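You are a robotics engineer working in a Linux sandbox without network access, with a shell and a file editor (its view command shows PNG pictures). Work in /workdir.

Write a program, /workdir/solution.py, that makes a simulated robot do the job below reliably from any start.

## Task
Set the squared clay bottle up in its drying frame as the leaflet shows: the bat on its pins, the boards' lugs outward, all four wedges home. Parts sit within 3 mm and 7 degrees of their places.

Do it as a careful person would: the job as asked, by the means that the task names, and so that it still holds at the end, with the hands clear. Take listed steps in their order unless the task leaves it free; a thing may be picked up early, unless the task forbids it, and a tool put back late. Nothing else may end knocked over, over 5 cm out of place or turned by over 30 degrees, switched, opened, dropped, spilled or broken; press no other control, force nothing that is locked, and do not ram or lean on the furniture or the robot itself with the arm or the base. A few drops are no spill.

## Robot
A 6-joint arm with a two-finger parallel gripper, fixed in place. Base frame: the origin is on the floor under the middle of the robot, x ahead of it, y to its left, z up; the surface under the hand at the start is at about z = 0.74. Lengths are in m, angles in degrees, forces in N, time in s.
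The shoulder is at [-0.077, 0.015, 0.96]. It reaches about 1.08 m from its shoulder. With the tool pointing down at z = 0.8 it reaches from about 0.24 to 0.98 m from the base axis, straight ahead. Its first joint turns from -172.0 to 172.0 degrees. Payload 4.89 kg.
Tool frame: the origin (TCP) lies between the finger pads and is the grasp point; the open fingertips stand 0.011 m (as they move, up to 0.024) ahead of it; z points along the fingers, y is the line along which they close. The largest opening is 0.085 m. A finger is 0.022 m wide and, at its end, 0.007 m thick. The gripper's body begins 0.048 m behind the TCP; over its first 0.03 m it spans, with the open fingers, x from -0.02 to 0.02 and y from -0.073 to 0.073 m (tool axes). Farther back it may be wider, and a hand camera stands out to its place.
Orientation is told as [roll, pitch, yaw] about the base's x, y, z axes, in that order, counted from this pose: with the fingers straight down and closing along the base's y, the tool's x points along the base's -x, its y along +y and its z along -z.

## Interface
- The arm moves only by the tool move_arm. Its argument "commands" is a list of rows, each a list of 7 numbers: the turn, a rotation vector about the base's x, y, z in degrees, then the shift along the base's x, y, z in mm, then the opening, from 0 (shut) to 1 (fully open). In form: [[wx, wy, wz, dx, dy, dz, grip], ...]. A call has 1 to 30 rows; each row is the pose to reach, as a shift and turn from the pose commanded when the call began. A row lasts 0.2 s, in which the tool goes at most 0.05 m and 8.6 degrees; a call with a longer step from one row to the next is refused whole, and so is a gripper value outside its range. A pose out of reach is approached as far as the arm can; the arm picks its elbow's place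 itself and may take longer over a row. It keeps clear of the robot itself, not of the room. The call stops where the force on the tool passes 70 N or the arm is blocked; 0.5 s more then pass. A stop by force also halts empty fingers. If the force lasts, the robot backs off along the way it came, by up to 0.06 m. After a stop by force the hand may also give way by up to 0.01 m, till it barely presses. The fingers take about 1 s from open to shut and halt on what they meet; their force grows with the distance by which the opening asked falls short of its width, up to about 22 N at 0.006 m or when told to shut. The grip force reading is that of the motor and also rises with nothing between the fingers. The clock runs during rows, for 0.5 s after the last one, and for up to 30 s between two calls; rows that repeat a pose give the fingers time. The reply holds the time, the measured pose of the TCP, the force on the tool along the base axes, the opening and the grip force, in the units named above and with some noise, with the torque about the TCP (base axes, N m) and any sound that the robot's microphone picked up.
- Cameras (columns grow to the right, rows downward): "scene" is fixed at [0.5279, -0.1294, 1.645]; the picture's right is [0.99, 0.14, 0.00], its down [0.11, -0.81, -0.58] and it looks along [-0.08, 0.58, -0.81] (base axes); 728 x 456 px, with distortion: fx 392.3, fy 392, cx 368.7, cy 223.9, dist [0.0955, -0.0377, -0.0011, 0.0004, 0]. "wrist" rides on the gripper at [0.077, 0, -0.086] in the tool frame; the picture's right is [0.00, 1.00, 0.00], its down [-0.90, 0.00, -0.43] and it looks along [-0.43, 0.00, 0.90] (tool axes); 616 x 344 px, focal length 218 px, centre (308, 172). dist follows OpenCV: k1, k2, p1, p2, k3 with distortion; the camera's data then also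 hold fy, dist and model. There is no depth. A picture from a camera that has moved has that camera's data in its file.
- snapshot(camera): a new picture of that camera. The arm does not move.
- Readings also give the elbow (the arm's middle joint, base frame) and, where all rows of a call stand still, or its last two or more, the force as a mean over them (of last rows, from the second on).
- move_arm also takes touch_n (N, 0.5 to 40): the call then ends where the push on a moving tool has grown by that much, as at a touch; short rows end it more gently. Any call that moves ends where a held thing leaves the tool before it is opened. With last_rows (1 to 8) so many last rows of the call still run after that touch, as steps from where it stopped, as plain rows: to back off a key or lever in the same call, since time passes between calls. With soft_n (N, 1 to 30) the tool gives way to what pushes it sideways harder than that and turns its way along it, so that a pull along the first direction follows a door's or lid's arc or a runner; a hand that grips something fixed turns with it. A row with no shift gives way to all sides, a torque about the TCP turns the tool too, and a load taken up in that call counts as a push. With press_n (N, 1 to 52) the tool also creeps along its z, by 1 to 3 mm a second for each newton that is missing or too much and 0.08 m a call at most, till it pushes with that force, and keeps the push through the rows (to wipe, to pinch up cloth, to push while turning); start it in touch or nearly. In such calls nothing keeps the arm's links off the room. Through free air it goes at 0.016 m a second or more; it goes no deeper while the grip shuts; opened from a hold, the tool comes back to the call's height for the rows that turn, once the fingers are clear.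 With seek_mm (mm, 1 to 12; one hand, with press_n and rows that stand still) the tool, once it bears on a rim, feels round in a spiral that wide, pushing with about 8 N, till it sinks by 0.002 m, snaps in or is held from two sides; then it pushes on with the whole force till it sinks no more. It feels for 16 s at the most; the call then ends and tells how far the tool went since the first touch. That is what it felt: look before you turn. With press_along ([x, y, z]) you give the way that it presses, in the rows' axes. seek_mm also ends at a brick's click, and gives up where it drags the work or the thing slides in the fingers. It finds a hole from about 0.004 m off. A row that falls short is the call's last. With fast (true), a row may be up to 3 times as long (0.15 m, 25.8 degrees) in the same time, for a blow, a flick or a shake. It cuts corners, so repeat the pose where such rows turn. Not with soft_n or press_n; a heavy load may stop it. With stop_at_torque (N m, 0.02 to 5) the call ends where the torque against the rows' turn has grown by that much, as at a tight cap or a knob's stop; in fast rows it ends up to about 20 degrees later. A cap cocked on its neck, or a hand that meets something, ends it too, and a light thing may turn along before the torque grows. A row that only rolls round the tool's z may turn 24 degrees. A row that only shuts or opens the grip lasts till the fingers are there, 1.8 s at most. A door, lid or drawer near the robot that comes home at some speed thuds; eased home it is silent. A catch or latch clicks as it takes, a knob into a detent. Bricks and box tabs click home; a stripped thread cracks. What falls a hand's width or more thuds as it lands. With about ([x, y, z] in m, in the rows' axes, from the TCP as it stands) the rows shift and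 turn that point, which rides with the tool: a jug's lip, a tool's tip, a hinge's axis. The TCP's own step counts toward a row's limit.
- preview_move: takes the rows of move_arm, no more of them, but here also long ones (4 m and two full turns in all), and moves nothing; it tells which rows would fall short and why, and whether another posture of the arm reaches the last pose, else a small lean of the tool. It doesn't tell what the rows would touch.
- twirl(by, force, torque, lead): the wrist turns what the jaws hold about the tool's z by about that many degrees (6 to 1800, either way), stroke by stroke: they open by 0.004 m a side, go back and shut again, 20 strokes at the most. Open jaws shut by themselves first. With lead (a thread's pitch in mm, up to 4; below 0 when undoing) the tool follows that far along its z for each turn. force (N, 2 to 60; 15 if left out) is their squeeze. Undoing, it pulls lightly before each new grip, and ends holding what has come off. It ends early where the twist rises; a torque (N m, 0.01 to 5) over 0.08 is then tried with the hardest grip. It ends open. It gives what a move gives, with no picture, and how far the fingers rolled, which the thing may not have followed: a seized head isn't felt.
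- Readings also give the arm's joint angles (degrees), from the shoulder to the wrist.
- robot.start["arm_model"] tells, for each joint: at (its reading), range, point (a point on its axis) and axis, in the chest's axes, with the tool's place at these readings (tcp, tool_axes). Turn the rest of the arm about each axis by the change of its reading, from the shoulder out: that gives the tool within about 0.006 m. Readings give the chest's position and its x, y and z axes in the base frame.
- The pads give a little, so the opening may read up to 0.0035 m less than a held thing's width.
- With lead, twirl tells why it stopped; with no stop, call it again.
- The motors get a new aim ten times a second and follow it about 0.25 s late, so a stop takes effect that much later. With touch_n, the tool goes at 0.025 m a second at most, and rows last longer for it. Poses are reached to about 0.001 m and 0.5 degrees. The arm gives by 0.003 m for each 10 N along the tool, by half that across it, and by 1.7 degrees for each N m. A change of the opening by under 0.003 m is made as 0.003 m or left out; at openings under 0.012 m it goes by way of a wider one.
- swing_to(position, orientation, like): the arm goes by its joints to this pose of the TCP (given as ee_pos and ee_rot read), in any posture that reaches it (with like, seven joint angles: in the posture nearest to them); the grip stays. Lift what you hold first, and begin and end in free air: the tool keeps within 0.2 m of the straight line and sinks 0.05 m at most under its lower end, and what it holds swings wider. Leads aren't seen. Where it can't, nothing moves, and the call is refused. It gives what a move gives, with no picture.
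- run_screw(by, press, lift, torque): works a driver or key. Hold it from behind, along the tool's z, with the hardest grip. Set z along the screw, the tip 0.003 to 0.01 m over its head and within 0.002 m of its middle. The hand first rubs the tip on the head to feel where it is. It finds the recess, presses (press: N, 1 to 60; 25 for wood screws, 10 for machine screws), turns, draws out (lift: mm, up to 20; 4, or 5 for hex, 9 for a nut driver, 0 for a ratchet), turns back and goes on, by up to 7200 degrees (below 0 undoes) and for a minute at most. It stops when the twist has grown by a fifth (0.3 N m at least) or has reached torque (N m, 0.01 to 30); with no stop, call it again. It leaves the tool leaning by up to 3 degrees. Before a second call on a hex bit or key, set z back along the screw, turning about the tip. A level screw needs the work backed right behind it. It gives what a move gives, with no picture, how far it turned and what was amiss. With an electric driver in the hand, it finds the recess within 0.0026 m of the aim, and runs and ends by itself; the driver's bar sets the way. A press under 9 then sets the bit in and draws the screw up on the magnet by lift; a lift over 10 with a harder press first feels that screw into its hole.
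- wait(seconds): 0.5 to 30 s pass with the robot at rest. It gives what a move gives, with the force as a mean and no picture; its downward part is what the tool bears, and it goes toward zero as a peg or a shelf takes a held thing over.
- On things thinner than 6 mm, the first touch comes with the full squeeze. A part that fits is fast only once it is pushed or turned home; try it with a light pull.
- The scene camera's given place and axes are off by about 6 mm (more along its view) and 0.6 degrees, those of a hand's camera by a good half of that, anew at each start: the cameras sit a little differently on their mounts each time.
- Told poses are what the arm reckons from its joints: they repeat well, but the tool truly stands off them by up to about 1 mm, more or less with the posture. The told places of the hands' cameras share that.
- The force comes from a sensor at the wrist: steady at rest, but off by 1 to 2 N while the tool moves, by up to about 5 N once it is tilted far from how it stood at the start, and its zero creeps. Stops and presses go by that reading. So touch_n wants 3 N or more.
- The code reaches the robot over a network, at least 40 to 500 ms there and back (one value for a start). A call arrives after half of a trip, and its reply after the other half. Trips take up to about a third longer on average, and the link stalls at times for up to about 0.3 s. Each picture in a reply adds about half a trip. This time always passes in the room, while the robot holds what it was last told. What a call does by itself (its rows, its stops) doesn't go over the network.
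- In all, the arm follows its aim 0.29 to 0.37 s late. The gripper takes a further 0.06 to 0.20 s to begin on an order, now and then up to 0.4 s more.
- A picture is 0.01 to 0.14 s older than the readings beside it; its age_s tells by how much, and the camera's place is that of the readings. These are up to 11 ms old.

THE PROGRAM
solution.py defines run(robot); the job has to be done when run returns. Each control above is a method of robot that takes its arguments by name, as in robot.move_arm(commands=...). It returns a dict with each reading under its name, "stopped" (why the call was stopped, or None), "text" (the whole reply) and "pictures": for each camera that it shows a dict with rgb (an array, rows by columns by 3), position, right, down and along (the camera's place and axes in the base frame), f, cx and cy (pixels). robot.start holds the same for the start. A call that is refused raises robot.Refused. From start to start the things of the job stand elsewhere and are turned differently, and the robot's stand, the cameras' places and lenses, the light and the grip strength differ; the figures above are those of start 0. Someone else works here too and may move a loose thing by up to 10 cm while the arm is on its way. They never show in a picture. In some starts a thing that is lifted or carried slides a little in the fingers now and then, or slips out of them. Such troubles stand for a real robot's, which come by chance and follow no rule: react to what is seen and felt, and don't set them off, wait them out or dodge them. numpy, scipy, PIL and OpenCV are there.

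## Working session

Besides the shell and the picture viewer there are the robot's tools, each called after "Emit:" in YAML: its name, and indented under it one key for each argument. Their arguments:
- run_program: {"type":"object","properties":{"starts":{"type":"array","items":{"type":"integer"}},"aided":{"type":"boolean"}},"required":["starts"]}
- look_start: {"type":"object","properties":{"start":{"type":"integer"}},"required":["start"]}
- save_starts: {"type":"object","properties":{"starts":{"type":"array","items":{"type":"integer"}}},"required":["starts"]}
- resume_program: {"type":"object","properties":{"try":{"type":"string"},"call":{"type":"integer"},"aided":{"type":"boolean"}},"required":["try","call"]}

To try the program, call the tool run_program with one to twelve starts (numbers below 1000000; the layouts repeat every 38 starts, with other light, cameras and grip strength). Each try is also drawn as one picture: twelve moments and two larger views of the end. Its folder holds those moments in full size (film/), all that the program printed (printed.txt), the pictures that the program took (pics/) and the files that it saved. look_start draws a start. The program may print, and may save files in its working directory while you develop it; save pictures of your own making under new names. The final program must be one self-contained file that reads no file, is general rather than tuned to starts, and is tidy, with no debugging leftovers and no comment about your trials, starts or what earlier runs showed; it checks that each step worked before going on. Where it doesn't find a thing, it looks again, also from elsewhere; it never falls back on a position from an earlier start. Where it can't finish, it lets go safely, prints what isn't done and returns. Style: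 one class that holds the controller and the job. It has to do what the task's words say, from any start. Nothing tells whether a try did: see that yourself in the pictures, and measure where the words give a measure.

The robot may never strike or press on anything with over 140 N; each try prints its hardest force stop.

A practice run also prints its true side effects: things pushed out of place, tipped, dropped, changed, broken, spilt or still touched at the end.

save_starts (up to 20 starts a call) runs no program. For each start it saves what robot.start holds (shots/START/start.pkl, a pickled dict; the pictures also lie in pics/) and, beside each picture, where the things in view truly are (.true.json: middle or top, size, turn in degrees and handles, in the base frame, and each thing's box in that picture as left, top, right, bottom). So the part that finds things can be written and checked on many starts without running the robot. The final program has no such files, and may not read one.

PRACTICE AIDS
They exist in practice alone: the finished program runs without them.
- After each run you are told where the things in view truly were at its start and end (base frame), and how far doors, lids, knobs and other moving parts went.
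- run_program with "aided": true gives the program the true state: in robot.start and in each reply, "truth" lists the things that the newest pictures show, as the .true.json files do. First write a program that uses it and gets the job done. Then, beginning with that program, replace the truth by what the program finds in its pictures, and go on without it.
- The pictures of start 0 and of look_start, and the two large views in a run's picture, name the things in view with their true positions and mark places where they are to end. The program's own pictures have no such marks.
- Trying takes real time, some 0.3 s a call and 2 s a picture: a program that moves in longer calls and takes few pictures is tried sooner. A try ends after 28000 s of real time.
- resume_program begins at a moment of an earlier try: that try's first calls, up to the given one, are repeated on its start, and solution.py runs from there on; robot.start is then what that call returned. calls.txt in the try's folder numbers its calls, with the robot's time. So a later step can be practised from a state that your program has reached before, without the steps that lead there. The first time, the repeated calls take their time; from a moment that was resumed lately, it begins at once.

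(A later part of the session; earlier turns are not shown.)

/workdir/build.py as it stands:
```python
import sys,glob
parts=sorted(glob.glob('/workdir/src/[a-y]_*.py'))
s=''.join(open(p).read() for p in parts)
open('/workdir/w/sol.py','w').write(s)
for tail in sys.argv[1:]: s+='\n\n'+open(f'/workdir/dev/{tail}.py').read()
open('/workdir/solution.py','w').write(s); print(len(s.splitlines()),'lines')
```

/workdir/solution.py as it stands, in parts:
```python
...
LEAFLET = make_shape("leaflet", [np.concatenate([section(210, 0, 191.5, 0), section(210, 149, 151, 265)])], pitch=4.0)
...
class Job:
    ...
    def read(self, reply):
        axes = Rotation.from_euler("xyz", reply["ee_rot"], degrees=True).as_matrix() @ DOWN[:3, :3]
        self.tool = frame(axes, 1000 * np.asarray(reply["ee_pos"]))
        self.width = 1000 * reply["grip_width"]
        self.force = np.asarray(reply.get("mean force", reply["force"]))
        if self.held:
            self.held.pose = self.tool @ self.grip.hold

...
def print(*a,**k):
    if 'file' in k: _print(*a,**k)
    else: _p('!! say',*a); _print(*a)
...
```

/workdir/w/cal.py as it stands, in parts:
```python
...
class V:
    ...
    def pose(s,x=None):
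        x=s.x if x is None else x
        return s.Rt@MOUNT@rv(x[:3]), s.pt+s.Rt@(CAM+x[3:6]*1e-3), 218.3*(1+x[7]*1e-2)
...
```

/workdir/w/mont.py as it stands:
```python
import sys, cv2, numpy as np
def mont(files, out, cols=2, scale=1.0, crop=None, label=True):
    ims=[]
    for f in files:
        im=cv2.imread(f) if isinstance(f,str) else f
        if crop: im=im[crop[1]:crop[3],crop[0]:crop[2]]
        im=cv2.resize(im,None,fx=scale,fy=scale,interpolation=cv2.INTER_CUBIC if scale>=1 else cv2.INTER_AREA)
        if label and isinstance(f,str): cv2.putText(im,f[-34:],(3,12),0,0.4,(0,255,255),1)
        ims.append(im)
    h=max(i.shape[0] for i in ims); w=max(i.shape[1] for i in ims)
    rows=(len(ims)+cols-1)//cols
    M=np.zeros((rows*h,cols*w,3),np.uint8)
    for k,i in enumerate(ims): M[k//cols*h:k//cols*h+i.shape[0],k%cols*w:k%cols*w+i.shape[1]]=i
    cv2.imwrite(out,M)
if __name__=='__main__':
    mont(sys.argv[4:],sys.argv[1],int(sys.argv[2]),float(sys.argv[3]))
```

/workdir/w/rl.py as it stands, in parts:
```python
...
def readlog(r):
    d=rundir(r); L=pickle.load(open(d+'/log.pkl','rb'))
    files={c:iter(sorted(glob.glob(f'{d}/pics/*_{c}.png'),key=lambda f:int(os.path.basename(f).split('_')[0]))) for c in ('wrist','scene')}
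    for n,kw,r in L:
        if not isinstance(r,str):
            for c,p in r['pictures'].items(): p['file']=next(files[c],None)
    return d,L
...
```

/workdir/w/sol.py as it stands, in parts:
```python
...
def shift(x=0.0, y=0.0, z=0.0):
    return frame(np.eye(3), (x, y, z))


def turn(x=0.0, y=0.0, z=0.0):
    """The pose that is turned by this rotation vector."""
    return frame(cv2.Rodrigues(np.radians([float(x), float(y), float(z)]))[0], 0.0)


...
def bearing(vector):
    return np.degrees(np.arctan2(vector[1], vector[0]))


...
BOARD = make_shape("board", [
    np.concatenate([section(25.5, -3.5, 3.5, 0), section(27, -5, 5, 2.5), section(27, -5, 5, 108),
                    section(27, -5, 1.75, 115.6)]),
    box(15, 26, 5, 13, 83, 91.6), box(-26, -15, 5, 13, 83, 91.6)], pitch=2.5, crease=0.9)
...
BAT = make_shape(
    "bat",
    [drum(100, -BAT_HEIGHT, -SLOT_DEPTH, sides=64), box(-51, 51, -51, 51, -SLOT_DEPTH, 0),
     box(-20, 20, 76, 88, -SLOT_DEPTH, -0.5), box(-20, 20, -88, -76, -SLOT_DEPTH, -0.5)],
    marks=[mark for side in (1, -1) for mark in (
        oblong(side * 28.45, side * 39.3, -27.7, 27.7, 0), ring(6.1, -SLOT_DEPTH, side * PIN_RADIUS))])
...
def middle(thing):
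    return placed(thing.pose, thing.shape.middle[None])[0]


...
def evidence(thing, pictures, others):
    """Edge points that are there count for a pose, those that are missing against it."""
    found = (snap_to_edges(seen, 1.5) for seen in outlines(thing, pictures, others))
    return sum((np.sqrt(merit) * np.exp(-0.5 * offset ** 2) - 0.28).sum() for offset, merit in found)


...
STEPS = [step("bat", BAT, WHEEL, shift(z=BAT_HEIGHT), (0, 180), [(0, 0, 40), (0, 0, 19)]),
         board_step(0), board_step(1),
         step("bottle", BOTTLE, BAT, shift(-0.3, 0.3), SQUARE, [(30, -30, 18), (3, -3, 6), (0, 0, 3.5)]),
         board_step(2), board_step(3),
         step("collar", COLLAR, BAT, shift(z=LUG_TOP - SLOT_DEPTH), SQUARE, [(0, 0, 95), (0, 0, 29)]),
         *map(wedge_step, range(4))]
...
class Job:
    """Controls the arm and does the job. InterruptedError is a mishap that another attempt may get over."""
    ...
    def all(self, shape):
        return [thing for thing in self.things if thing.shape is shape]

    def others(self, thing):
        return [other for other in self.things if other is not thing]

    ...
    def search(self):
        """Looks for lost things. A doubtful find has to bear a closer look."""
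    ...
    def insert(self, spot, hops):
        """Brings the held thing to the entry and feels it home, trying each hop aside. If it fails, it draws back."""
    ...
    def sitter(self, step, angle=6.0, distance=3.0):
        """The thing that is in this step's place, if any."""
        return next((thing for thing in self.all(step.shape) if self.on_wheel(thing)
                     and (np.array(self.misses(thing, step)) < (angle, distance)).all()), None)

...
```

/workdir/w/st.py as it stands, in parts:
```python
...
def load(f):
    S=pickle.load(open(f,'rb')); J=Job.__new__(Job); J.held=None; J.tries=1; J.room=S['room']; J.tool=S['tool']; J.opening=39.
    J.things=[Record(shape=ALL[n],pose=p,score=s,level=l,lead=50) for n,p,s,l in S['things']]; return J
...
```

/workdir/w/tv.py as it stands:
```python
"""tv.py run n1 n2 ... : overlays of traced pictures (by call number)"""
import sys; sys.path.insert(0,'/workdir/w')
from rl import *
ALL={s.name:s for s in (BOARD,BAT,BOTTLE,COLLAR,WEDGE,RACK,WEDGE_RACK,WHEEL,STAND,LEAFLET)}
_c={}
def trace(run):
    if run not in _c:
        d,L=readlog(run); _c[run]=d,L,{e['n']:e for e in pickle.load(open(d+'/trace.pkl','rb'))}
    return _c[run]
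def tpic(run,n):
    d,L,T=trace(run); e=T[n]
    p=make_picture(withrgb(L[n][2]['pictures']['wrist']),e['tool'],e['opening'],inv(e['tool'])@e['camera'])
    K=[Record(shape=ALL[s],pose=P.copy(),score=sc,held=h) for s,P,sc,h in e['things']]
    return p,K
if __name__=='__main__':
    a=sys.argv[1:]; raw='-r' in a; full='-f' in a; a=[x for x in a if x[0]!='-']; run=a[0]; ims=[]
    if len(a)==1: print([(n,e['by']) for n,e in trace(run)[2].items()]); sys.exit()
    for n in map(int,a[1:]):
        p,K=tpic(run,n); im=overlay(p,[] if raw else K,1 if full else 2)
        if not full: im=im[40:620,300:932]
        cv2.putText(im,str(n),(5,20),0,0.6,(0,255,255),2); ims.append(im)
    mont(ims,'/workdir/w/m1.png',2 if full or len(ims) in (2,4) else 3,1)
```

View /workdir/w/m1.png

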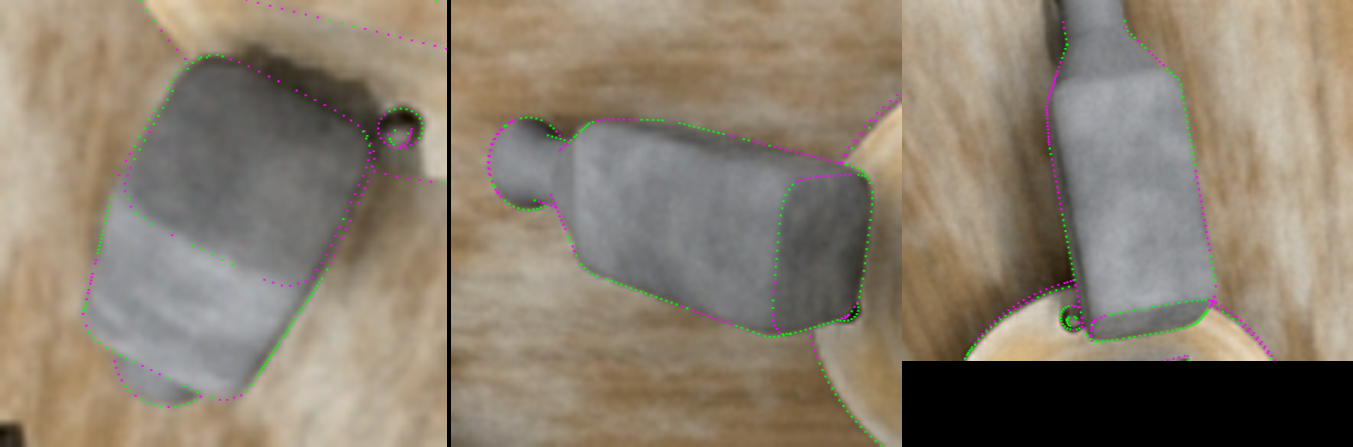

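```bash
cd /workdir
awk 'length>120 {print FILENAME": "FNR}' src/*.py; python build.py; python - <<'E'
import ast,re
s=open('/workdir/solution.py').read(); t=ast.parse(s)
names=set()
for n in ast.walk(t):
    if isinstance(n,ast.FunctionDef): names.add(n.name)
for n in t.body:
    if isinstance(n,ast.Assign):
        for x in n.targets:
            for y in ast.walk(x):
                if isinstance(y,ast.Name): names.add(y.id)
    if isinstance(n,(ast.Import,ast.ImportFrom)):
        names|={a.asname or a.name for a in n.names}
print('used once:',[n for n in names if len(re.findall(r'\b%s\b'%n,s))<2], 'classes',[n.name for n in t.body if isinstance(n,ast.ClassDef)], 'open(' in s, 'truth' in s)
E
python -c "import solution" && echo ok
```

```text
1994 lines
used once: ['__init__', 'run'] classes ['Job'] False False
ok
```

Emit:
run_program:
  starts: [3001,3002,3003,3004,3005,3006]

```text
start 3001: the program ran to its end; ended at 1146 s after 533 calls; force stops 0; side effects: none; picture: runs/032_start3001/film.png
truly, at the start (base frame, m): slotted bat middle [0.384, 0.537, 0.783], turned -24.0 degrees; squared clay bottle middle [0.644, 0.383, 0.815], turned -168.0 degrees; wooden collar middle [0.439, 0.129, 0.748], turned 149.0 degrees; drying board middle [0.582, 0.024, 0.798], turned -36.0 degrees; drying board middle [0.543, 0.184, 0.753], turned 132.0 degrees; drying board middle [0.702, 0.028, 0.746], turned 77.0 degrees; drying board middle [0.926, 0.295, 0.746], turned -121.0 degrees; red wedge middle [0.113, 0.645, 0.777], turned -78.0 degrees; red wedge middle [0.159, 0.655, 0.777], turned -78.0 degrees; red wedge middle [0.206, 0.666, 0.777], turned -78.0 degrees; red wedge middle [0.253, 0.676, 0.777], turned -78.0 degrees; wedge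 rack middle [0.189, 0.662, 0.762], turned -78.0 degrees
truly, at the end (base frame, m): slotted bat middle [0.516, 0.375, 0.798], turned -45.0 degrees; squared clay bottle middle [0.516, 0.376, 0.887], turned 135.0 degrees; wooden collar middle [0.517, 0.376, 0.894], turned 135.0 degrees; drying board middle [0.543, 0.402, 0.852], turned 135.0 degrees; drying board middle [0.543, 0.349, 0.852], turned 46.0 degrees; drying board middle [0.49, 0.348, 0.852], turned -45.0 degrees; drying board middle [0.489, 0.402, 0.852], turned -135.0 degrees; red wedge middle [0.55, 0.407, 0.895], turned 134.0 degrees; red wedge middle [0.549, 0.344, 0.895], turned 45.0 degrees; red wedge middle [0.485, 0.408, 0.895], turned -135.0 degrees; red wedge middle [0.484, 0.344, 0.895], turned -45.0 degrees; bat rest middle [0.384, 0.537, 0.755], turned -49.0 degrees
The drying frame is set up.

start 3002: the program ran to its end; ended at 2055 s after 829 calls; force stops 0; side effects: none; picture: runs/032_start3002/film.png
truly, at the start (base frame, m): slotted bat middle [0.38, 0.681, 0.783], turned -13.0 degrees; squared clay bottle middle [0.48, 0.274, 0.815], turned 23.0 degrees; wooden collar middle [0.77, 0.573, 0.748], turned -178.0 degrees; drying board middle [0.688, 0.176, 0.757], turned -147.0 degrees; drying board middle [0.649, 0.11, 0.746], turned -68.0 degrees; drying board middle [0.54, 0.353, 0.746], turned -24.0 degrees; drying board middle [0.683, 0.4, 0.746], turned 72.0 degrees; red wedge middle [0.157, 0.774, 0.777], turned -51.0 degrees; red wedge middle [0.194, 0.804, 0.777], turned -51.0 degrees; red wedge middle [0.231, 0.835, 0.777], turned -51.0 degrees; red wedge middle [0.268, 0.865, 0.777], turned -51.0 degrees
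truly, at the end (base frame, m): slotted bat middle [0.516, 0.517, 0.798], turned -45.0 degrees; squared clay bottle middle [0.517, 0.518, 0.887], turned 136.0 degrees; wooden collar middle [0.518, 0.517, 0.894], turned -134.0 degrees; drying board middle [0.543, 0.49, 0.852], turned 45.0 degrees; drying board middle [0.544, 0.544, 0.852], turned 136.0 degrees; drying board middle [0.49, 0.49, 0.852], turned -44.0 degrees; drying board middle [0.49, 0.543, 0.852], turned -134.0 degrees; red wedge middle [0.485, 0.549, 0.895], turned -134.0 degrees; red wedge middle [0.486, 0.485, 0.895], turned -44.0 degrees; red wedge middle [0.55, 0.486, 0.895], turned 45.0 degrees; red wedge middle [0.55, 0.549, 0.895], turned 136.0 degrees; bat rest middle [0.38, 0.681, 0.755], turned -38.0 degrees
Trying again: a board is not where it was.
Trying again: the board slipped out of the fingers.
Trying again: the collar slipped out of the fingers.
Trying again: the collar doesn't go in.
Trying again: the collar doesn't go in.
The drying frame is set up.

start 3003: the program ran to its end; ended at 1161 s after 551 calls; force stops 0; side effects: none; picture: runs/032_start3003/film.png
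truly, at the start (base frame, m): slotted bat middle [0.341, 0.62, 0.783], turned 0.0 degrees; squared clay bottle middle [0.538, 0.35, 0.815], turned 25.0 degrees; wooden collar middle [0.687, 0.447, 0.748], turned 93.0 degrees; drying board middle [0.502, 0.196, 0.746], turned 108.0 degrees; drying board middle [0.776, 0.111, 0.746], turned 104.0 degrees; drying board middle [0.854, 0.403, 0.746], turned 180.0 degrees; drying board middle [0.923, 0.312, 0.746], turned -12.0 degrees; red wedge middle [0.115, 0.698, 0.777], turned -44.0 degrees; red wedge middle [0.149, 0.732, 0.777], turned -44.0 degrees; red wedge middle [0.182, 0.766, 0.777], turned -44.0 degrees; red wedge middle [0.216, 0.801, 0.777], turned -44.0 degrees; wedge rack middle [0.17, 0.754, 0.762], turned -44.0 degrees
truly, at the end (base frame, m): slotted bat middle [0.446, 0.445, 0.798], turned -45.0 degrees; squared clay bottle middle [0.446, 0.446, 0.887], turned 134.0 degrees; wooden collar middle [0.447, 0.446, 0.894], turned 135.0 degrees; drying board middle [0.473, 0.471, 0.852], turned 135.0 degrees; drying board middle [0.42, 0.473, 0.852], turned -136.0 degrees; drying board middle [0.472, 0.418, 0.852], turned 45.0 degrees; drying board middle [0.42, 0.418, 0.852], turned -45.0 degrees; red wedge middle [0.414, 0.478, 0.895], turned -136.0 degrees; red wedge middle [0.414, 0.414, 0.895], turned -45.0 degrees; red wedge middle [0.479, 0.414, 0.895], turned 45.0 degrees; red wedge middle [0.479, 0.477, 0.895], turned 135.0 degrees; bat rest middle [0.341, 0.62, 0.755], turned -25.0 degrees
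The drying frame is set up.

start 3004: the program ran to its end; ended at 1246 s after 599 calls; force stops 0; side effects: none; picture: runs/032_start3004/film.png
truly, at the start (base frame, m): slotted bat middle [0.444, 0.658, 0.783], turned -10.0 degrees; squared clay bottle middle [0.622, 0.569, 0.815], turned 137.0 degrees; wooden collar middle [0.779, 0.446, 0.748], turned -65.0 degrees; drying board middle [0.575, 0.21, 0.746], turned 143.0 degrees; drying board middle [0.953, 0.213, 0.746], turned -63.0 degrees; drying board middle [0.579, 0.092, 0.746], turned -69.0 degrees; drying board middle [0.734, 0.196, 0.77], turned 45.0 degrees; red wedge middle [0.211, 0.757, 0.777], turned -65.0 degrees; red wedge middle [0.255, 0.778, 0.777], turned -65.0 degrees; red wedge middle [0.298, 0.798, 0.777], turned -65.0 degrees; red wedge middle [0.341, 0.819, 0.777], turned -65.0 degrees
truly, at the end (base frame, m): slotted bat middle [0.516, 0.445, 0.798], turned -45.0 degrees; squared clay bottle middle [0.517, 0.445, 0.887], turned -135.0 degrees; wooden collar middle [0.515, 0.445, 0.894], turned -45.0 degrees; drying board middle [0.489, 0.472, 0.852], turned -135.0 degrees; drying board middle [0.49, 0.418, 0.852], turned -45.0 degrees; drying board middle [0.543, 0.472, 0.852], turned 135.0 degrees; drying board middle [0.543, 0.418, 0.852], turned 46.0 degrees; red wedge middle [0.483, 0.477, 0.895], turned -135.0 degrees; red wedge middle [0.484, 0.413, 0.895], turned -44.0 degrees; red wedge middle [0.548, 0.477, 0.895], turned 135.0 degrees; red wedge middle [0.548, 0.413, 0.895], turned 46.0 degrees; bat rest middle [0.444, 0.658, 0.755], turned -35.0 degrees
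Trying again: the board slipped out of the fingers.
Trying again: the wedge slipped out of the fingers.
The drying frame is set up.

start 3005: the program ran to its end; ended at 1081 s after 527 calls; force stops 0; side effects: none; picture: runs/032_start3005/film.png
truly, at the start (base frame, m): slotted bat middle [0.319, 0.637, 0.783], turned -38.0 degrees; squared clay bottle middle [0.573, 0.289, 0.815], turned 32.0 degrees; wooden collar middle [0.737, 0.514, 0.748], turned 161.0 degrees; drying board middle [0.373, 0.306, 0.746], turned 143.0 degrees; drying board middle [0.488, 0.119, 0.746], turned 103.0 degrees; drying board middle [0.397, 0.112, 0.746], turned -162.0 degrees; drying board middle [0.673, 0.385, 0.798], turned -33.0 degrees; red wedge middle [0.091, 0.742, 0.777], turned -64.0 degrees; red wedge middle [0.134, 0.763, 0.777], turned -64.0 degrees; red wedge middle [0.177, 0.784, 0.777], turned -64.0 degrees; red wedge middle [0.22, 0.805, 0.777], turned -64.0 degrees; board rack middle [0.725, 0.223, 0.753], turned -45.0 degrees
truly, at the end (base frame, m): slotted bat middle [0.445, 0.445, 0.798], turned -45.0 degrees; squared clay bottle middle [0.445, 0.446, 0.887], turned 136.0 degrees; wooden collar middle [0.446, 0.445, 0.894], turned -45.0 degrees; drying board middle [0.471, 0.418, 0.852], turned 45.0 degrees; drying board middle [0.418, 0.472, 0.852], turned -134.0 degrees; drying board middle [0.419, 0.418, 0.852], turned -44.0 degrees; drying board middle [0.472, 0.472, 0.852], turned 136.0 degrees; red wedge middle [0.478, 0.414, 0.895], turned 45.0 degrees; red wedge middle [0.478, 0.477, 0.895], turned 136.0 degrees; red wedge middle [0.413, 0.478, 0.895], turned -135.0 degrees; red wedge middle [0.414, 0.413,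 0.895], turned -45.0 degrees; bat rest middle [0.319, 0.637, 0.755], turned -63.0 degrees; leaflet middle [0.556, 0.805, 0.873], turned -43.0 degrees
The drying frame is set up.

start 3006: the program ran to its end; ended at 1139 s after 493 calls; force stops 0; side effects: none; picture: runs/032_start3006/film.png
truly, at the start (base frame, m): slotted bat middle [0.357, 0.65, 0.783], turned -6.0 degrees; squared clay bottle middle [0.868, 0.339, 0.815], turned 9.0 degrees; wooden collar middle [0.721, 0.485, 0.748], turned -45.0 degrees; drying board middle [0.58, 0.07, 0.746], turned 80.0 degrees; drying board middle [0.854, 0.215, 0.798], turned -89.0 degrees; drying board middle [0.727, 0.061, 0.746], turned -62.0 degrees; drying board middle [0.536, 0.349, 0.746], turned 107.0 degrees; red wedge middle [0.13, 0.753, 0.777], turned -61.0 degrees; red wedge middle [0.172, 0.777, 0.777], turned -61.0 degrees; red wedge middle [0.214, 0.8, 0.777], turned -61.0 degrees; red wedge middle [0.255, 0.824, 0.777], turned -61.0 degrees; board rack middle [0.725, 0.223, 0.753], turned -45.0 degrees
truly, at the end (base frame, m): slotted bat middle [0.445, 0.446, 0.798], turned -45.0 degrees; squared clay bottle middle [0.446, 0.445, 0.887], turned 135.0 degrees; wooden collar middle [0.445, 0.446, 0.894], turned -45.0 degrees; drying board middle [0.418, 0.472, 0.852], turned -135.0 degrees; drying board middle [0.472, 0.472, 0.852], turned 135.0 degrees; drying board middle [0.419, 0.419, 0.852], turned -45.0 degrees; drying board middle [0.472, 0.419, 0.852], turned 45.0 degrees; red wedge middle [0.413, 0.478, 0.895], turned -135.0 degrees; red wedge middle [0.414, 0.413, 0.895], turned -45.0 degrees; red wedge middle [0.477, 0.414, 0.895], turned 45.0 degrees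; red wedge middle [0.477, 0.477, 0.895], turned 135.0 degrees; bat rest middle [0.357, 0.65, 0.755], turned -31.0 degrees
The drying frame is set up.
```

```bash
cd /workdir; cp solution.py w/final_032.py; cp -r src w/src_032; ls runs/032_start3002 runs/032_start3002/film; wc -l runs/032_start3002/calls.txt; sed -n 1,4p runs/032_start3002/calls.txt | cut -c1-200; cat runs/032_start3002/printed.txt; ls runs/032_start3002/pics | wc -l; cat w/replay.py
```

```text
runs/032_start3002:
calls.txt
film
film.png
pics
printed.txt
solution.py

runs/032_start3002/film:
00_0s.png
01_51s.png
02_130s.png
03_188s.png
04_308s.png
05_478s.png
06_748s.png
07_980s.png
08_1208s.png
09_1413s.png
10_1740s.png
11_2055s.png
829 runs/032_start3002/calls.txt
1 1.7 s move_arm
2 4.4 s move_arm
3 4.9 s snapshot
4 9.0 s move_arm
Trying again: a board is not where it was.
Trying again: the board slipped out of the fingers.
Trying again: the collar slipped out of the fingers.
Trying again: the collar doesn't go in.
Trying again: the collar doesn't go in.
The drying frame is set up.
480
"""replay.py run [stop] [-own] : runs the current (or the run's own) program on the logged replies; leaves Job in J"""
import sys,os,pickle,resource; sys.path.insert(0,'/workdir/w')
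from rl import readlog,withrgb,rundir
class Stop(BaseException): pass
class Replay:
    class Refused(Exception): pass
    def __init__(s,run,stop=10**9,verbose=False):
        s.d,s.L=readlog(run); s.i=0; s.stop=min(stop,len(s.L)-1); s.start=s._r(0); s.v=verbose; s.rss=0
    def _r(s,i):
        r=s.L[i][2]; return {**r,'pictures':{c:withrgb(p) for c,p in r['pictures'].items() if p.get('file')}}
    def __getattr__(s,name):
        def call(**kw):
            s.i+=1
            m=resource.getrusage(resource.RUSAGE_SELF).ru_maxrss//1024
            if s.v and m>s.rss+20: print('call',s.i,'rss',m); s.rss=m
            if s.i>s.stop or s.L[s.i][0]!=name: print('stop at',s.i,name); raise Stop
            return s._r(s.i)
        return call
def replay(run,stop=10**9,own=False,verbose=False):
    g={'__name__':'solution'}; os.makedirs('/tmp/rp',exist_ok=True); os.chdir('/tmp/rp')
    f=rundir(run)+'/solution.py' if own else '/workdir/solution.py'
    exec(compile(open(f).read(),f,'exec'),g)
    init=g['Job'].__init__
    def keep(self,robot): g['J']=self; init(self,robot)
    g['Job'].__init__=keep
    try: g['run'](Replay(run,stop,verbose))
    except Stop: pass
    os.chdir('/workdir'); return g
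if __name__=='__main__':
    a=[x for x in sys.argv[1:] if x[0]!='-']; replay(a[0],int(a[1]) if a[1:] else 10**9,'-own' in sys.argv,True)
```

View /workdir/runs/032_start3002/film.png

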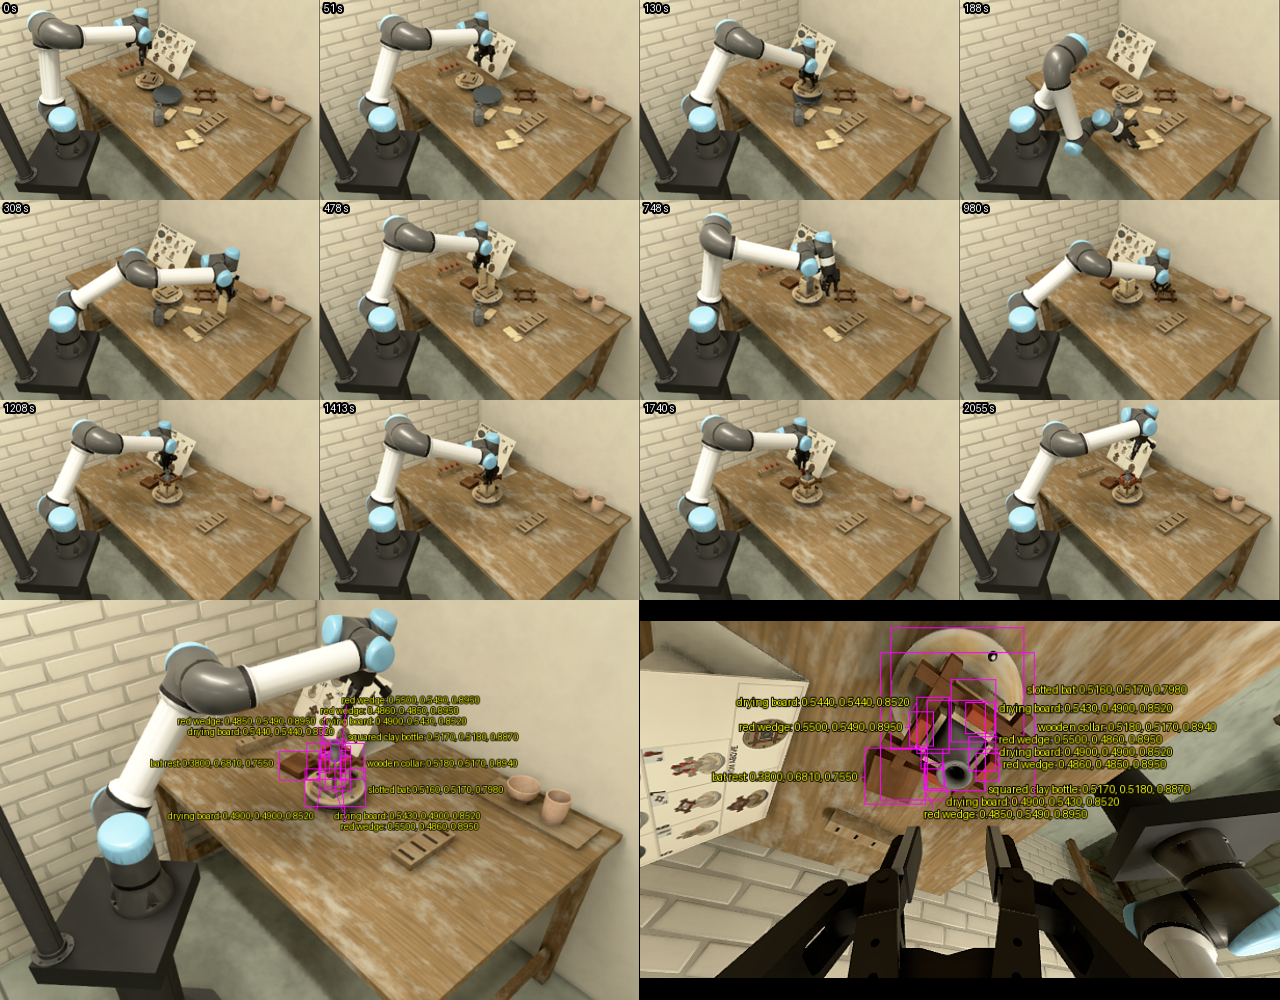

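```bash
cd /workdir; ls runs/032_start3002/pics | head -8; python - <<'E'
import glob,json,numpy as np
d='runs/032_start3002'
S=[l.split() for l in open(d+'/calls.txt') if 'snapshot' in l]
F=sorted(glob.glob(d+'/pics/*_wrist.json'))
print(len(S),len(F)); print(open(F[3]).read()[:500])
for s,f in zip(S,F[len(F)-len(S):]):
    if 960<float(s[1])<1780:
        j=json.load(open(f)); print(f.split('/')[-1][:3],s[0],s[1][:-2],(np.array(j['position'])*1e3).round().astype(int).tolist(),end=' | ')
E
```

```text
000_scene.json
000_scene.png
000_wrist.json
000_wrist.png
003_wrist.json
003_wrist.png
006_wrist.json
006_wrist.png
238 239
{"position": [0.2744, 0.5867, 1.1701], "right": [-0.9021, 0.4317, 0.0005], "down": [0.3423, 0.7146, 0.6101], "along": [0.263, 0.5504, -0.7923], "f": 218.3, "cx": 308.0, "cy": 172.0, "age_s": 0.112}
430 380 967 [773, 436, 1006] | 435 384 980 [722, 581, 902] | 437 386 986 [723, 581, 852] | 443 392 999 [577, 644, 1078] | 445 394 1003 [658, 490, 1113] | 447 396 1007 [783, 366, 1078] | 450 399 1017 [641, 612, 1006] | 453 402 1025 [773, 433, 1006] | 458 406 1037 [724, 577, 903] | 460 408 1043 [723, 578, 852] | 469 417 1069 [556, 522, 1093] | 471 419 1073 [555, 556, 1092] | 473 421 1075 [558, 540, 1092] | 475 423 1083 [551, 547, 1032] | 481 428 1092 [552, 530, 1106] | 483 430 1095 [546, 561, 1106] | 485 432 1097 [551, 548, 1106] | 487 434 1105 [551, 548, 1032] | 496 443 1123 [552, 529, 1105] | 498 445 1126 [547, 562, 1107] | 500 447 1129 [552, 546, 1106] | 502 449 1136 [550, 547, 1033] | 516 462 1165 [552, 529, 1106] | 518 464 1168 [547, 561, 1105] | 520 466 1171 [552, 547, 1106] | 522 468 1178 [551, 548, 1032] | 552 497 1260 [720, 577, 903] | 554 499 1263 [731, 564, 902] | 556 501 1266 [722, 570, 903] | 558 503 1271 [724, 566, 869] | 566 510 1287 [641, 613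, 1006] | 569 513 1295 [774, 433, 1005] | 573 517 1307 [724, 578, 903] | 575 519 1313 [724, 577, 852] | 581 525 1327 [465, 494, 1093] | 583 527 1330 [491, 485, 1092] | 585 529 1333 [475, 488, 1093] | 587 531 1340 [480, 486, 1031] | 593 536 1350 [466, 491, 1105] | 595 538 1353 [495, 483, 1105] | 597 540 1355 [479, 486, 1104] | 599 542 1363 [481, 488, 1030] | 608 551 1382 [469, 493, 1104] | 610 553 1385 [496, 486, 1104] | 612 555 1387 [481, 488, 1104] | 614 557 1395 [480, 488, 1030] | 628 570 1425 [468, 493, 1104] | 630 572 1428 [496, 486, 1105] | 632 574 1431 [481, 488, 1106] | 634 576 1438 [480, 487, 1031] | 638 580 1448 [722, 580, 900] | 640 582 1451 [733, 569, 900] | 642 584 1453 [725, 575, 900] | 644 586 1459 [724, 567, 869] | 651 593 1475 [641, 613, 1005] | 654 596 1482 [774, 432, 1005] | 659 600 1495 [724, 578, 903] | 661 602 1501 [724, 578, 852] | 667 608 1515 [465, 495, 1094] | 669 610 1518 [491, 485, 1093] | 671 612 1520 [477, 490, 1093] | 673 614 1527 [476, 488, 1027] | 676 617 1532 [464, 495, 1101] | 678 619 1535 [492, 487, 1101] | 680 621 1538 [476, 490, 1100] | 682 623 1546 [482, 484, 1033] | 691 632 1565 [469, 490, 1106] | 693 634 1568 [499, 483, 1106] | 696 636 1571 [483, 484, 1106] | 698 638 1579 [483, 485, 1032] | 711 651 1608 [470, 490, 1106] | 713 653 1611 [499, 484, 1106] | 715 655 1614 [482, 486, 1107] | 717 657 1622 [482, 486, 1032] | 738 677 1675 [382, 528, 1093] | 740 679 1680 [526, 382, 1093] | 743 682 1689 [58, 730, 981] | 746 685 1696 [231, 694, 981] | 749 688 1704 [93, 720, 949] | 751 690 1710 [93, 720, 898] | 759 698 1728 [431, 620, 1078] | 761 700 1731 [411, 600, 1078] | 763 702 1733 [419, 612, 1077] | 765 704 1738 [420, 612, 1055] | 774 712 1759 [381, 527, 1093] | 776 714 1764 [528, 381, 1093] | 779 717 1773 [92, 765, 981] | 
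```

```bash
cd /workdir; python - <<'E'
import sys; sys.path.insert(0,'w')
from rl import *
ims=[]
for n in (473,475,487,522,585,587,634,673,717):
    im=cv2.imread('runs/032_start3002/pics/%d_wrist.png'%n)[0:330,130:490]; im=cv2.resize(np.clip(im*1.3,0,255).astype(np.uint8),None,fx=1.5,fy=1.5,interpolation=cv2.INTER_CUBIC)
    cv2.putText(im,str(n),(5,20),0,0.6,(0,255,255),2); ims.append(im)
mont(ims,'w/m1.png',3,1)
E
```

```text
(no output)
```

View /workdir/w/m1.png

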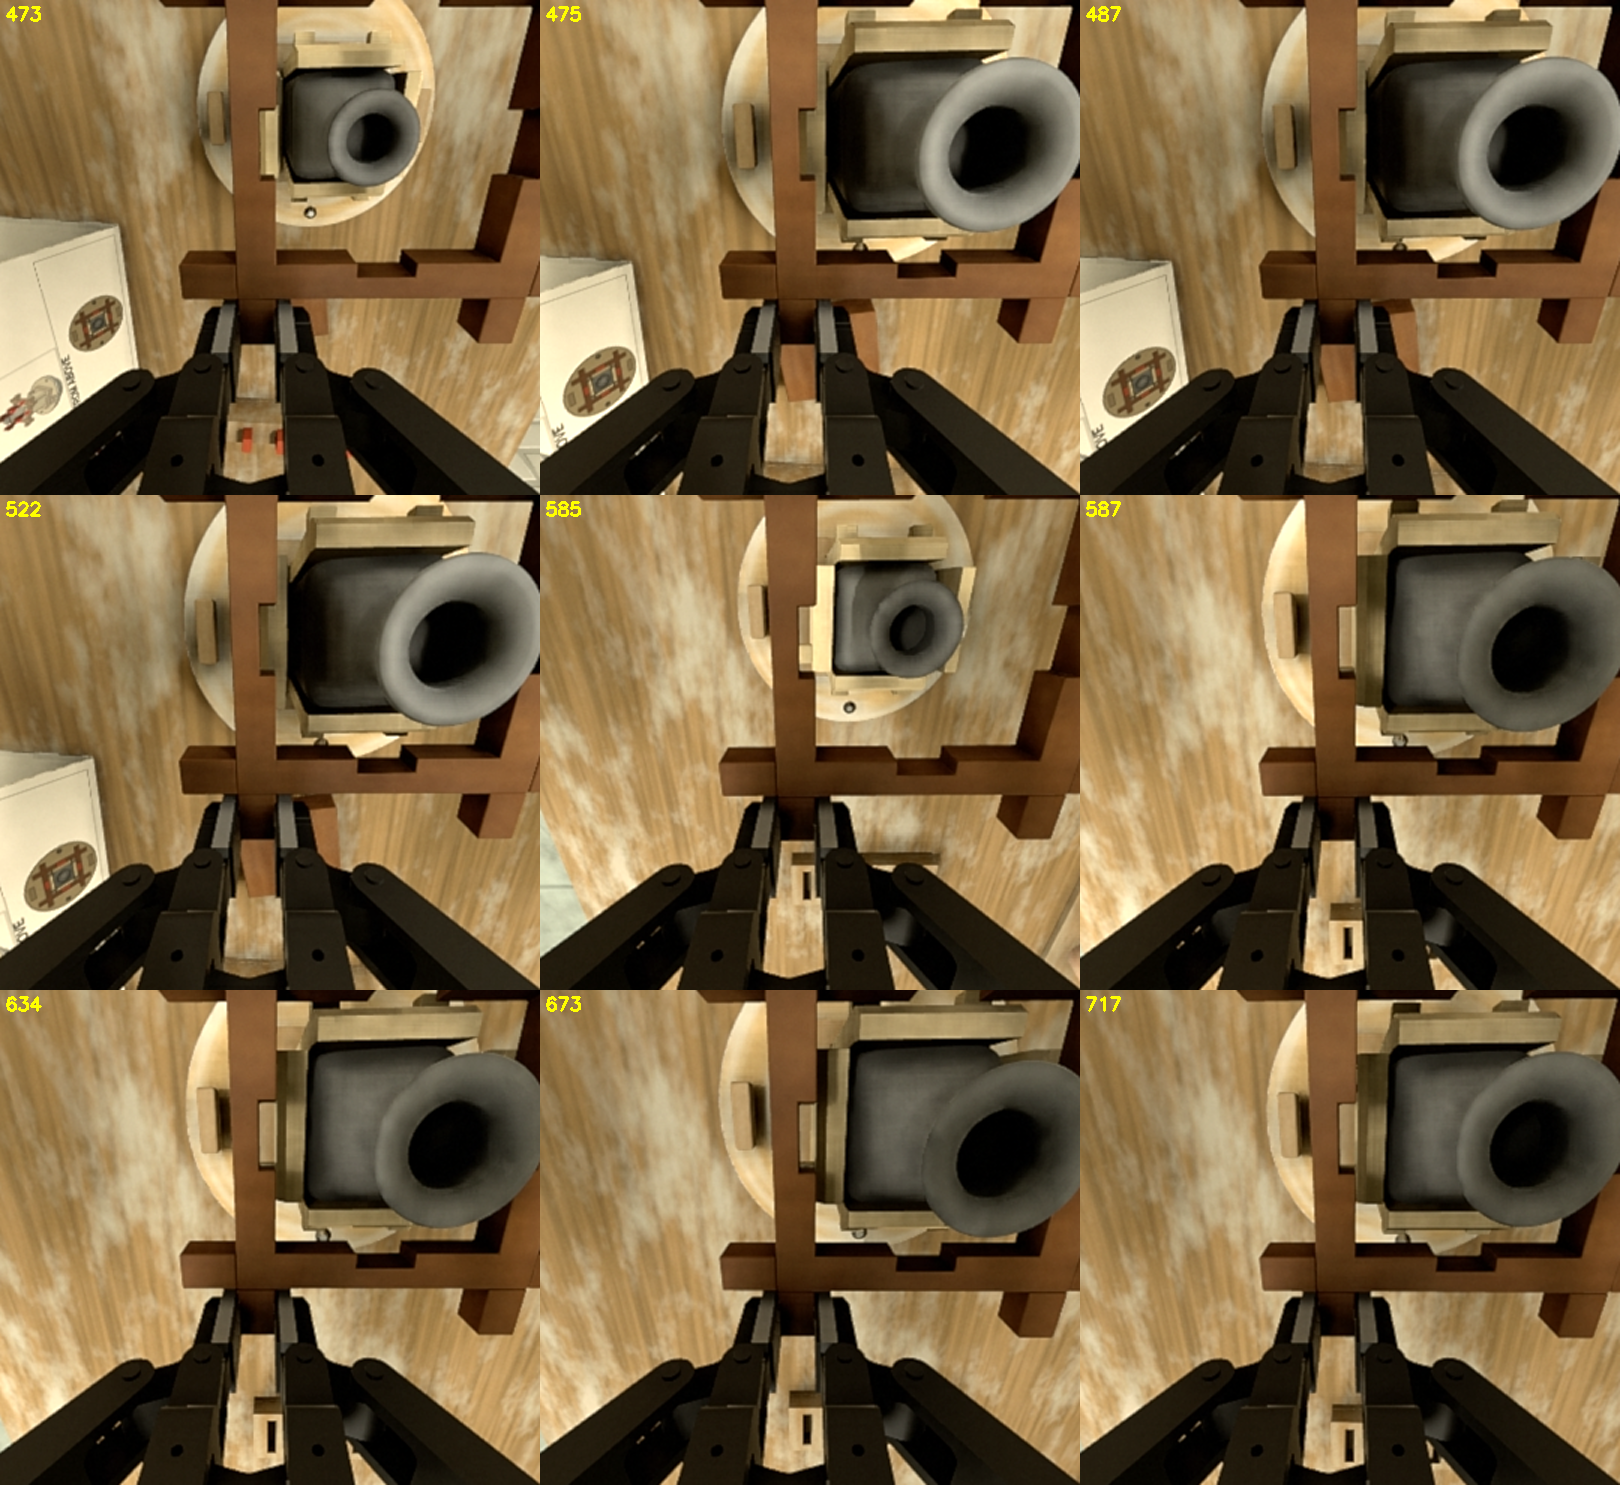

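```bash
cd /workdir; python build.py log trace; sed -n 372,400p runs/032_start3002/calls.txt | tr '\n' ';'
```

```text
2094 lines
372 946.8 s snapshot;373 951.1 s move_arm;374 951.6 s snapshot;375 957.5 s move_arm;376 959.4 s move_arm;377 959.9 s snapshot;378 965.3 s move_arm;379 966.9 s move_arm;380 967.3 s snapshot;381 970.1 s move_arm;382 975.3 s move_arm;383 979.7 s move_arm;384 980.2 s snapshot;385 985.7 s move_arm;386 986.2 s snapshot;387 988.7 s move_arm;388 990.8 s move_arm;389 992.5 s move_arm;390 997.8 s move_arm;391 999.2 s move_arm;392 999.7 s snapshot;393 1003.0 s move_arm;394 1003.4 s snapshot;395 1006.8 s move_arm;396 1007.2 s snapshot;397 1015.7 s move_arm;398 1017.2 s move_arm;399 1017.6 s snapshot;400 1023.0 s move_arm;
```

Emit:
resume_program:
  try: "032_start3002"
  call: 396
  aided: true

```text
start 3002: the program ran to its end; ended at 1282 s after 82 calls; force stops 0; side effects: none; picture: runs/033_start3002/film.png
truly, at the start (base frame, m): slotted bat middle [0.38, 0.681, 0.783], turned -13.0 degrees; squared clay bottle middle [0.48, 0.274, 0.815], turned 23.0 degrees; wooden collar middle [0.77, 0.573, 0.748], turned -178.0 degrees; drying board middle [0.688, 0.176, 0.757], turned -147.0 degrees; drying board middle [0.649, 0.11, 0.746], turned -68.0 degrees; drying board middle [0.54, 0.353, 0.746], turned -24.0 degrees; drying board middle [0.683, 0.4, 0.746], turned 72.0 degrees; red wedge middle [0.157, 0.774, 0.777], turned -51.0 degrees; red wedge middle [0.194, 0.804, 0.777], turned -51.0 degrees; red wedge middle [0.231, 0.835, 0.777], turned -51.0 degrees; red wedge middle [0.268, 0.865, 0.777], turned -51.0 degrees
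truly, at the end (base frame, m): slotted bat middle [0.516, 0.517, 0.798], turned -45.0 degrees; squared clay bottle middle [0.517, 0.517, 0.887], turned 138.0 degrees; wooden collar middle [0.771, 0.57, 0.748], turned -178.0 degrees; drying board middle [0.543, 0.49, 0.852], turned 46.0 degrees; drying board middle [0.546, 0.545, 0.852], turned 135.0 degrees; drying board middle [0.49, 0.49, 0.852], turned -45.0 degrees; drying board middle [0.49, 0.543, 0.852], turned -134.0 degrees; red wedge middle [0.157, 0.774, 0.777], turned -51.0 degrees; red wedge middle [0.194, 0.804, 0.777], turned -51.0 degrees; red wedge middle [0.231, 0.835, 0.777], turned -51.0 degrees; red wedge middle [0.268, 0.865, 0.777], turned -51.0 degrees; bat rest middle [0.38, 0.681, 0.755], turned -38.0 degrees
Giving up: I can't find every wheel. Not done: bat, board 1, board 2, bottle, board 3, board 4, collar, wedge 1, wedge 2, wedge 3, wedge 4.
```

```bash
cd /workdir; python - <<'E'
import sys; sys.path.insert(0,'w')
from rl import *
d,L=readlog('033_start3002'); seen={}
for n,kw,r in L:
    if not isinstance(r,str):
        for t in r.get('truth') or []:
            if t['name'] in('drying board','slotted bat','squared clay bottle'): seen[(t['name'],tuple(t['centre']))]=t
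for t in seen.values(): print(t['name'],t['centre'],t['yaw'],t['tilt'])
E
echo; grep -h "insert bat" runs/02[3-9]*/trace.txt runs/03[01]*/trace.txt | wc -l
for f in runs/02[3-9]*/trace.txt runs/03[01]*/trace.txt; do awk -v f=$f '/=====/{s=$4} s=="collar" && /insert bat/{o=o" "$5$6"/"$8} END{if(o ~ /False/) print f,o}' $f; done; for f in runs/02[3-9]*/trace.txt runs/03[01]*/trace.txt; do awk '/=====/{s=$4} s=="collar" && /insert bat/{print $5,$6}' $f; done | sort | uniq -c
grep -h "confirm board" runs/02[3-9]*/trace.txt runs/03[01]*/trace.txt | awk '{split($6,a,"d/"); h[int(a[1]*2)/2]++} END{for(k in h) print k,h[k]}' | sort -n | tr '\n' ';'
```

```text
slotted bat [0.516, 0.517, 0.798] -45.0 0
squared clay bottle [0.517, 0.517, 0.887] 138.0 0
drying board [0.543, 0.49, 0.852] 46.0 0
drying board [0.546, 0.545, 0.852] 135.0 4
drying board [0.49, 0.49, 0.852] -45.0 0
drying board [0.49, 0.543, 0.852] -134.0 0

308
runs/028_start1000/trace.txt  1False/102.7 3True/0.1
runs/030_start2009/trace.txt  1False/102.1 3False/102.9 5True/0.2
runs/031_start2012/trace.txt  1False/102.5 3False/101.9 5False/101.9 11True/-2.8 1True/-0.1
      3 1 False
     44 1 True
      1 11 True
      2 3 False
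      1 3 True
      1 5 False
      1 5 True
0 360;0.5 8;3 1;
```

```bash
cd /workdir; cat > w/t_lean.py <<'E'
import sys,re; sys.path.insert(0,'/workdir/w')
from rl import *
tot=0
for f in sorted(glob.glob('/workdir/runs/0*/log.pkl')):
    d=os.path.dirname(f)
    if not os.path.exists(d+'/trace.txt'): continue
    try: L=pickle.load(open(f,'rb'))
    except Exception: continue
    if not any(not isinstance(r,str) and r.get('truth') for n,kw,r in L[:6]): continue
    tot+=1
    steps=[(int(m[1]),m[2]) for m in re.finditer(r'\[(\d+) t\d+\] ===== (.*)',open(d+'/trace.txt').read())]
    last={}; bat=None; out=[]
    for i,(n,kw,r) in enumerate(L):
        if isinstance(r,str) or n!='snapshot': continue
        for t in r.get('truth') or []:
            if t['name']=='slotted bat' and abs(t['centre'][2]-.798)<.002: bat=t
        for t in r.get('truth') or []:
            if t['name']=='drying board' and bat and abs(t['centre'][2]-.852)<.0015 and t['tilt']<10:
                v=(np.array(t['centre'])-bat['centre'])[:2]*1e3
                if not 30<norm(v)<46: continue
                side=int(round((bearing(v)-bearing(np.array(bat['centre'])))/90))%4
                lean=t['tilt']>=2
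                if lean!=last.get(side,False): out.append('%d[%s] side%d tilt%d r%.1f'%(i,([s for k,s in steps if k<i] or ['-'])[-1],side,t['tilt'],norm(v)))
                last[side]=lean
    if out: print(os.path.basename(d),'; '.join(out))
print(tot,'aided runs')
E
python w/t_lean.py
```

```text
029_start2004 225[board 2] side1 tilt3 r41.0; 257[board 2] side1 tilt0 r37.5
030_start2008 249[bottle] side1 tilt2 r38.9; 589[collar] side1 tilt0 r38.2
030_start2009 231[bottle] side1 tilt3 r41.0; 473[collar] side1 tilt1 r38.9
030_start2012 212[bottle] side0 tilt2 r39.6
031_start2012 392[collar] side0 tilt4 r40.3; 487[collar] side0 tilt0 r36.8; 487[collar] side2 tilt2 r40.3; 523[collar] side2 tilt0 r37.5
033_start3002 3[-] side0 tilt4 r41.0
19 aided runs
```

```bash
cd /workdir; cat > w/t_lean2.py <<'E'
import sys,re; sys.path.insert(0,'/workdir/w')
from tv import *
import tv
def lean_of(seat,pictures,others):
    def tipped(angle): return Record(shape=BOARD, pose=seat @ shift(z=8) @ turn(x=-angle) @ shift(z=-8))
    return max(np.arange(-1, 4.6, 0.5), key=lambda angle: evidence(tipped(angle), pictures, others))
for d in sorted(glob.glob('/workdir/runs/02[7-9]*')+glob.glob('/workdir/runs/03[01]*')):
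    tv._c.clear(); _,L,T=trace(d); txt=open(d+'/trace.txt').read(); m=re.search(r'\[(\d+) t\d+\] ===== collar',txt)
    if not m: continue
    ns=[n for n in sorted(T) if n<=int(m[1])][-2:]; P=[tpic(d,n)[0] for n in ns]; J=Job.__new__(Job); J.things=tpic(d,ns[-1])[1]; out=[]
    tr=[t for n in ns for t in L[n][2].get('truth') or [] if t['name']=='drying board']
    for st in STEPS:
        if st.shape is BOARD:
            b=J.sitter(st); seat=J.all(BAT)[0].pose@st.poses[0]
            t=[t['tilt'] for t in tr if norm(np.array(t['centre'])*1e3-middle(b))<12]
            out.append('%.1f%s'%(lean_of(seat,P,J.others(b)),'(%d)'%t[0] if t else ''))
    print(os.path.basename(d),' '.join(out),flush=True)
E
python w/t_lean2.py
```

```text
027_start138 0.0 0.0 0.0 -0.5
027_start239 -0.5 0.0 0.0 -0.5
027_start340 0.0 0.0 0.0 -0.5
027_start542 0.0 -0.5 0.0 -0.5
027_start643 0.0 0.0 -0.5 -0.5
028_start1000 0.0 -0.5 -0.5 -0.5
028_start1003 0.0 0.0 0.0 -0.5
028_start1006 0.0 0.5 -0.5 -0.5
028_start239 0.0 0.5 -0.5 -0.5
028_start441 0.0 0.0 0.0 -0.5
028_start643 0.0 0.0 0.0 0.0
029_start2001 0.0(0) 0.0(0) 0.0(0) -0.5(0)
029_start2003 0.0(0) -0.5(0) -0.5(0) -0.5(0)
029_start2004 0.0(0) 0.0(0) -0.5(0) -0.5(0)
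029_start2005 0.0(0) 0.0(0) 0.0(0) 0.0(0)
029_start2006 0.0(0) 0.0(0) -0.5(0) 0.0(0)
030_start2007 0.0(0) -0.5(0) 0.0(0) -0.5(0)
030_start2008 0.0(0) 1.5(2) 0.0(0) -0.5(0)
030_start2009 0.0(0) 3.0(3) 0.0(0) 0.0(0)
030_start2010 0.0(0) 0.0(0) 0.0(0) 0.0(0)
031_start2009 0.0(0) -0.5(0) 0.0(0) 0.0(0)
031_start2011 0.0(0) 0.0(0) 0.0(0) 0.0(0)
031_start2012 0.0(0) 0.0(0) 0.0(0) -0.5(0)
031_start2013 0.0(0) 0.0(0) 0.0(0) -0.5(0)
031_start2014 0.0(0) 0.0(0) 0.0(0) -1.0(0)
```

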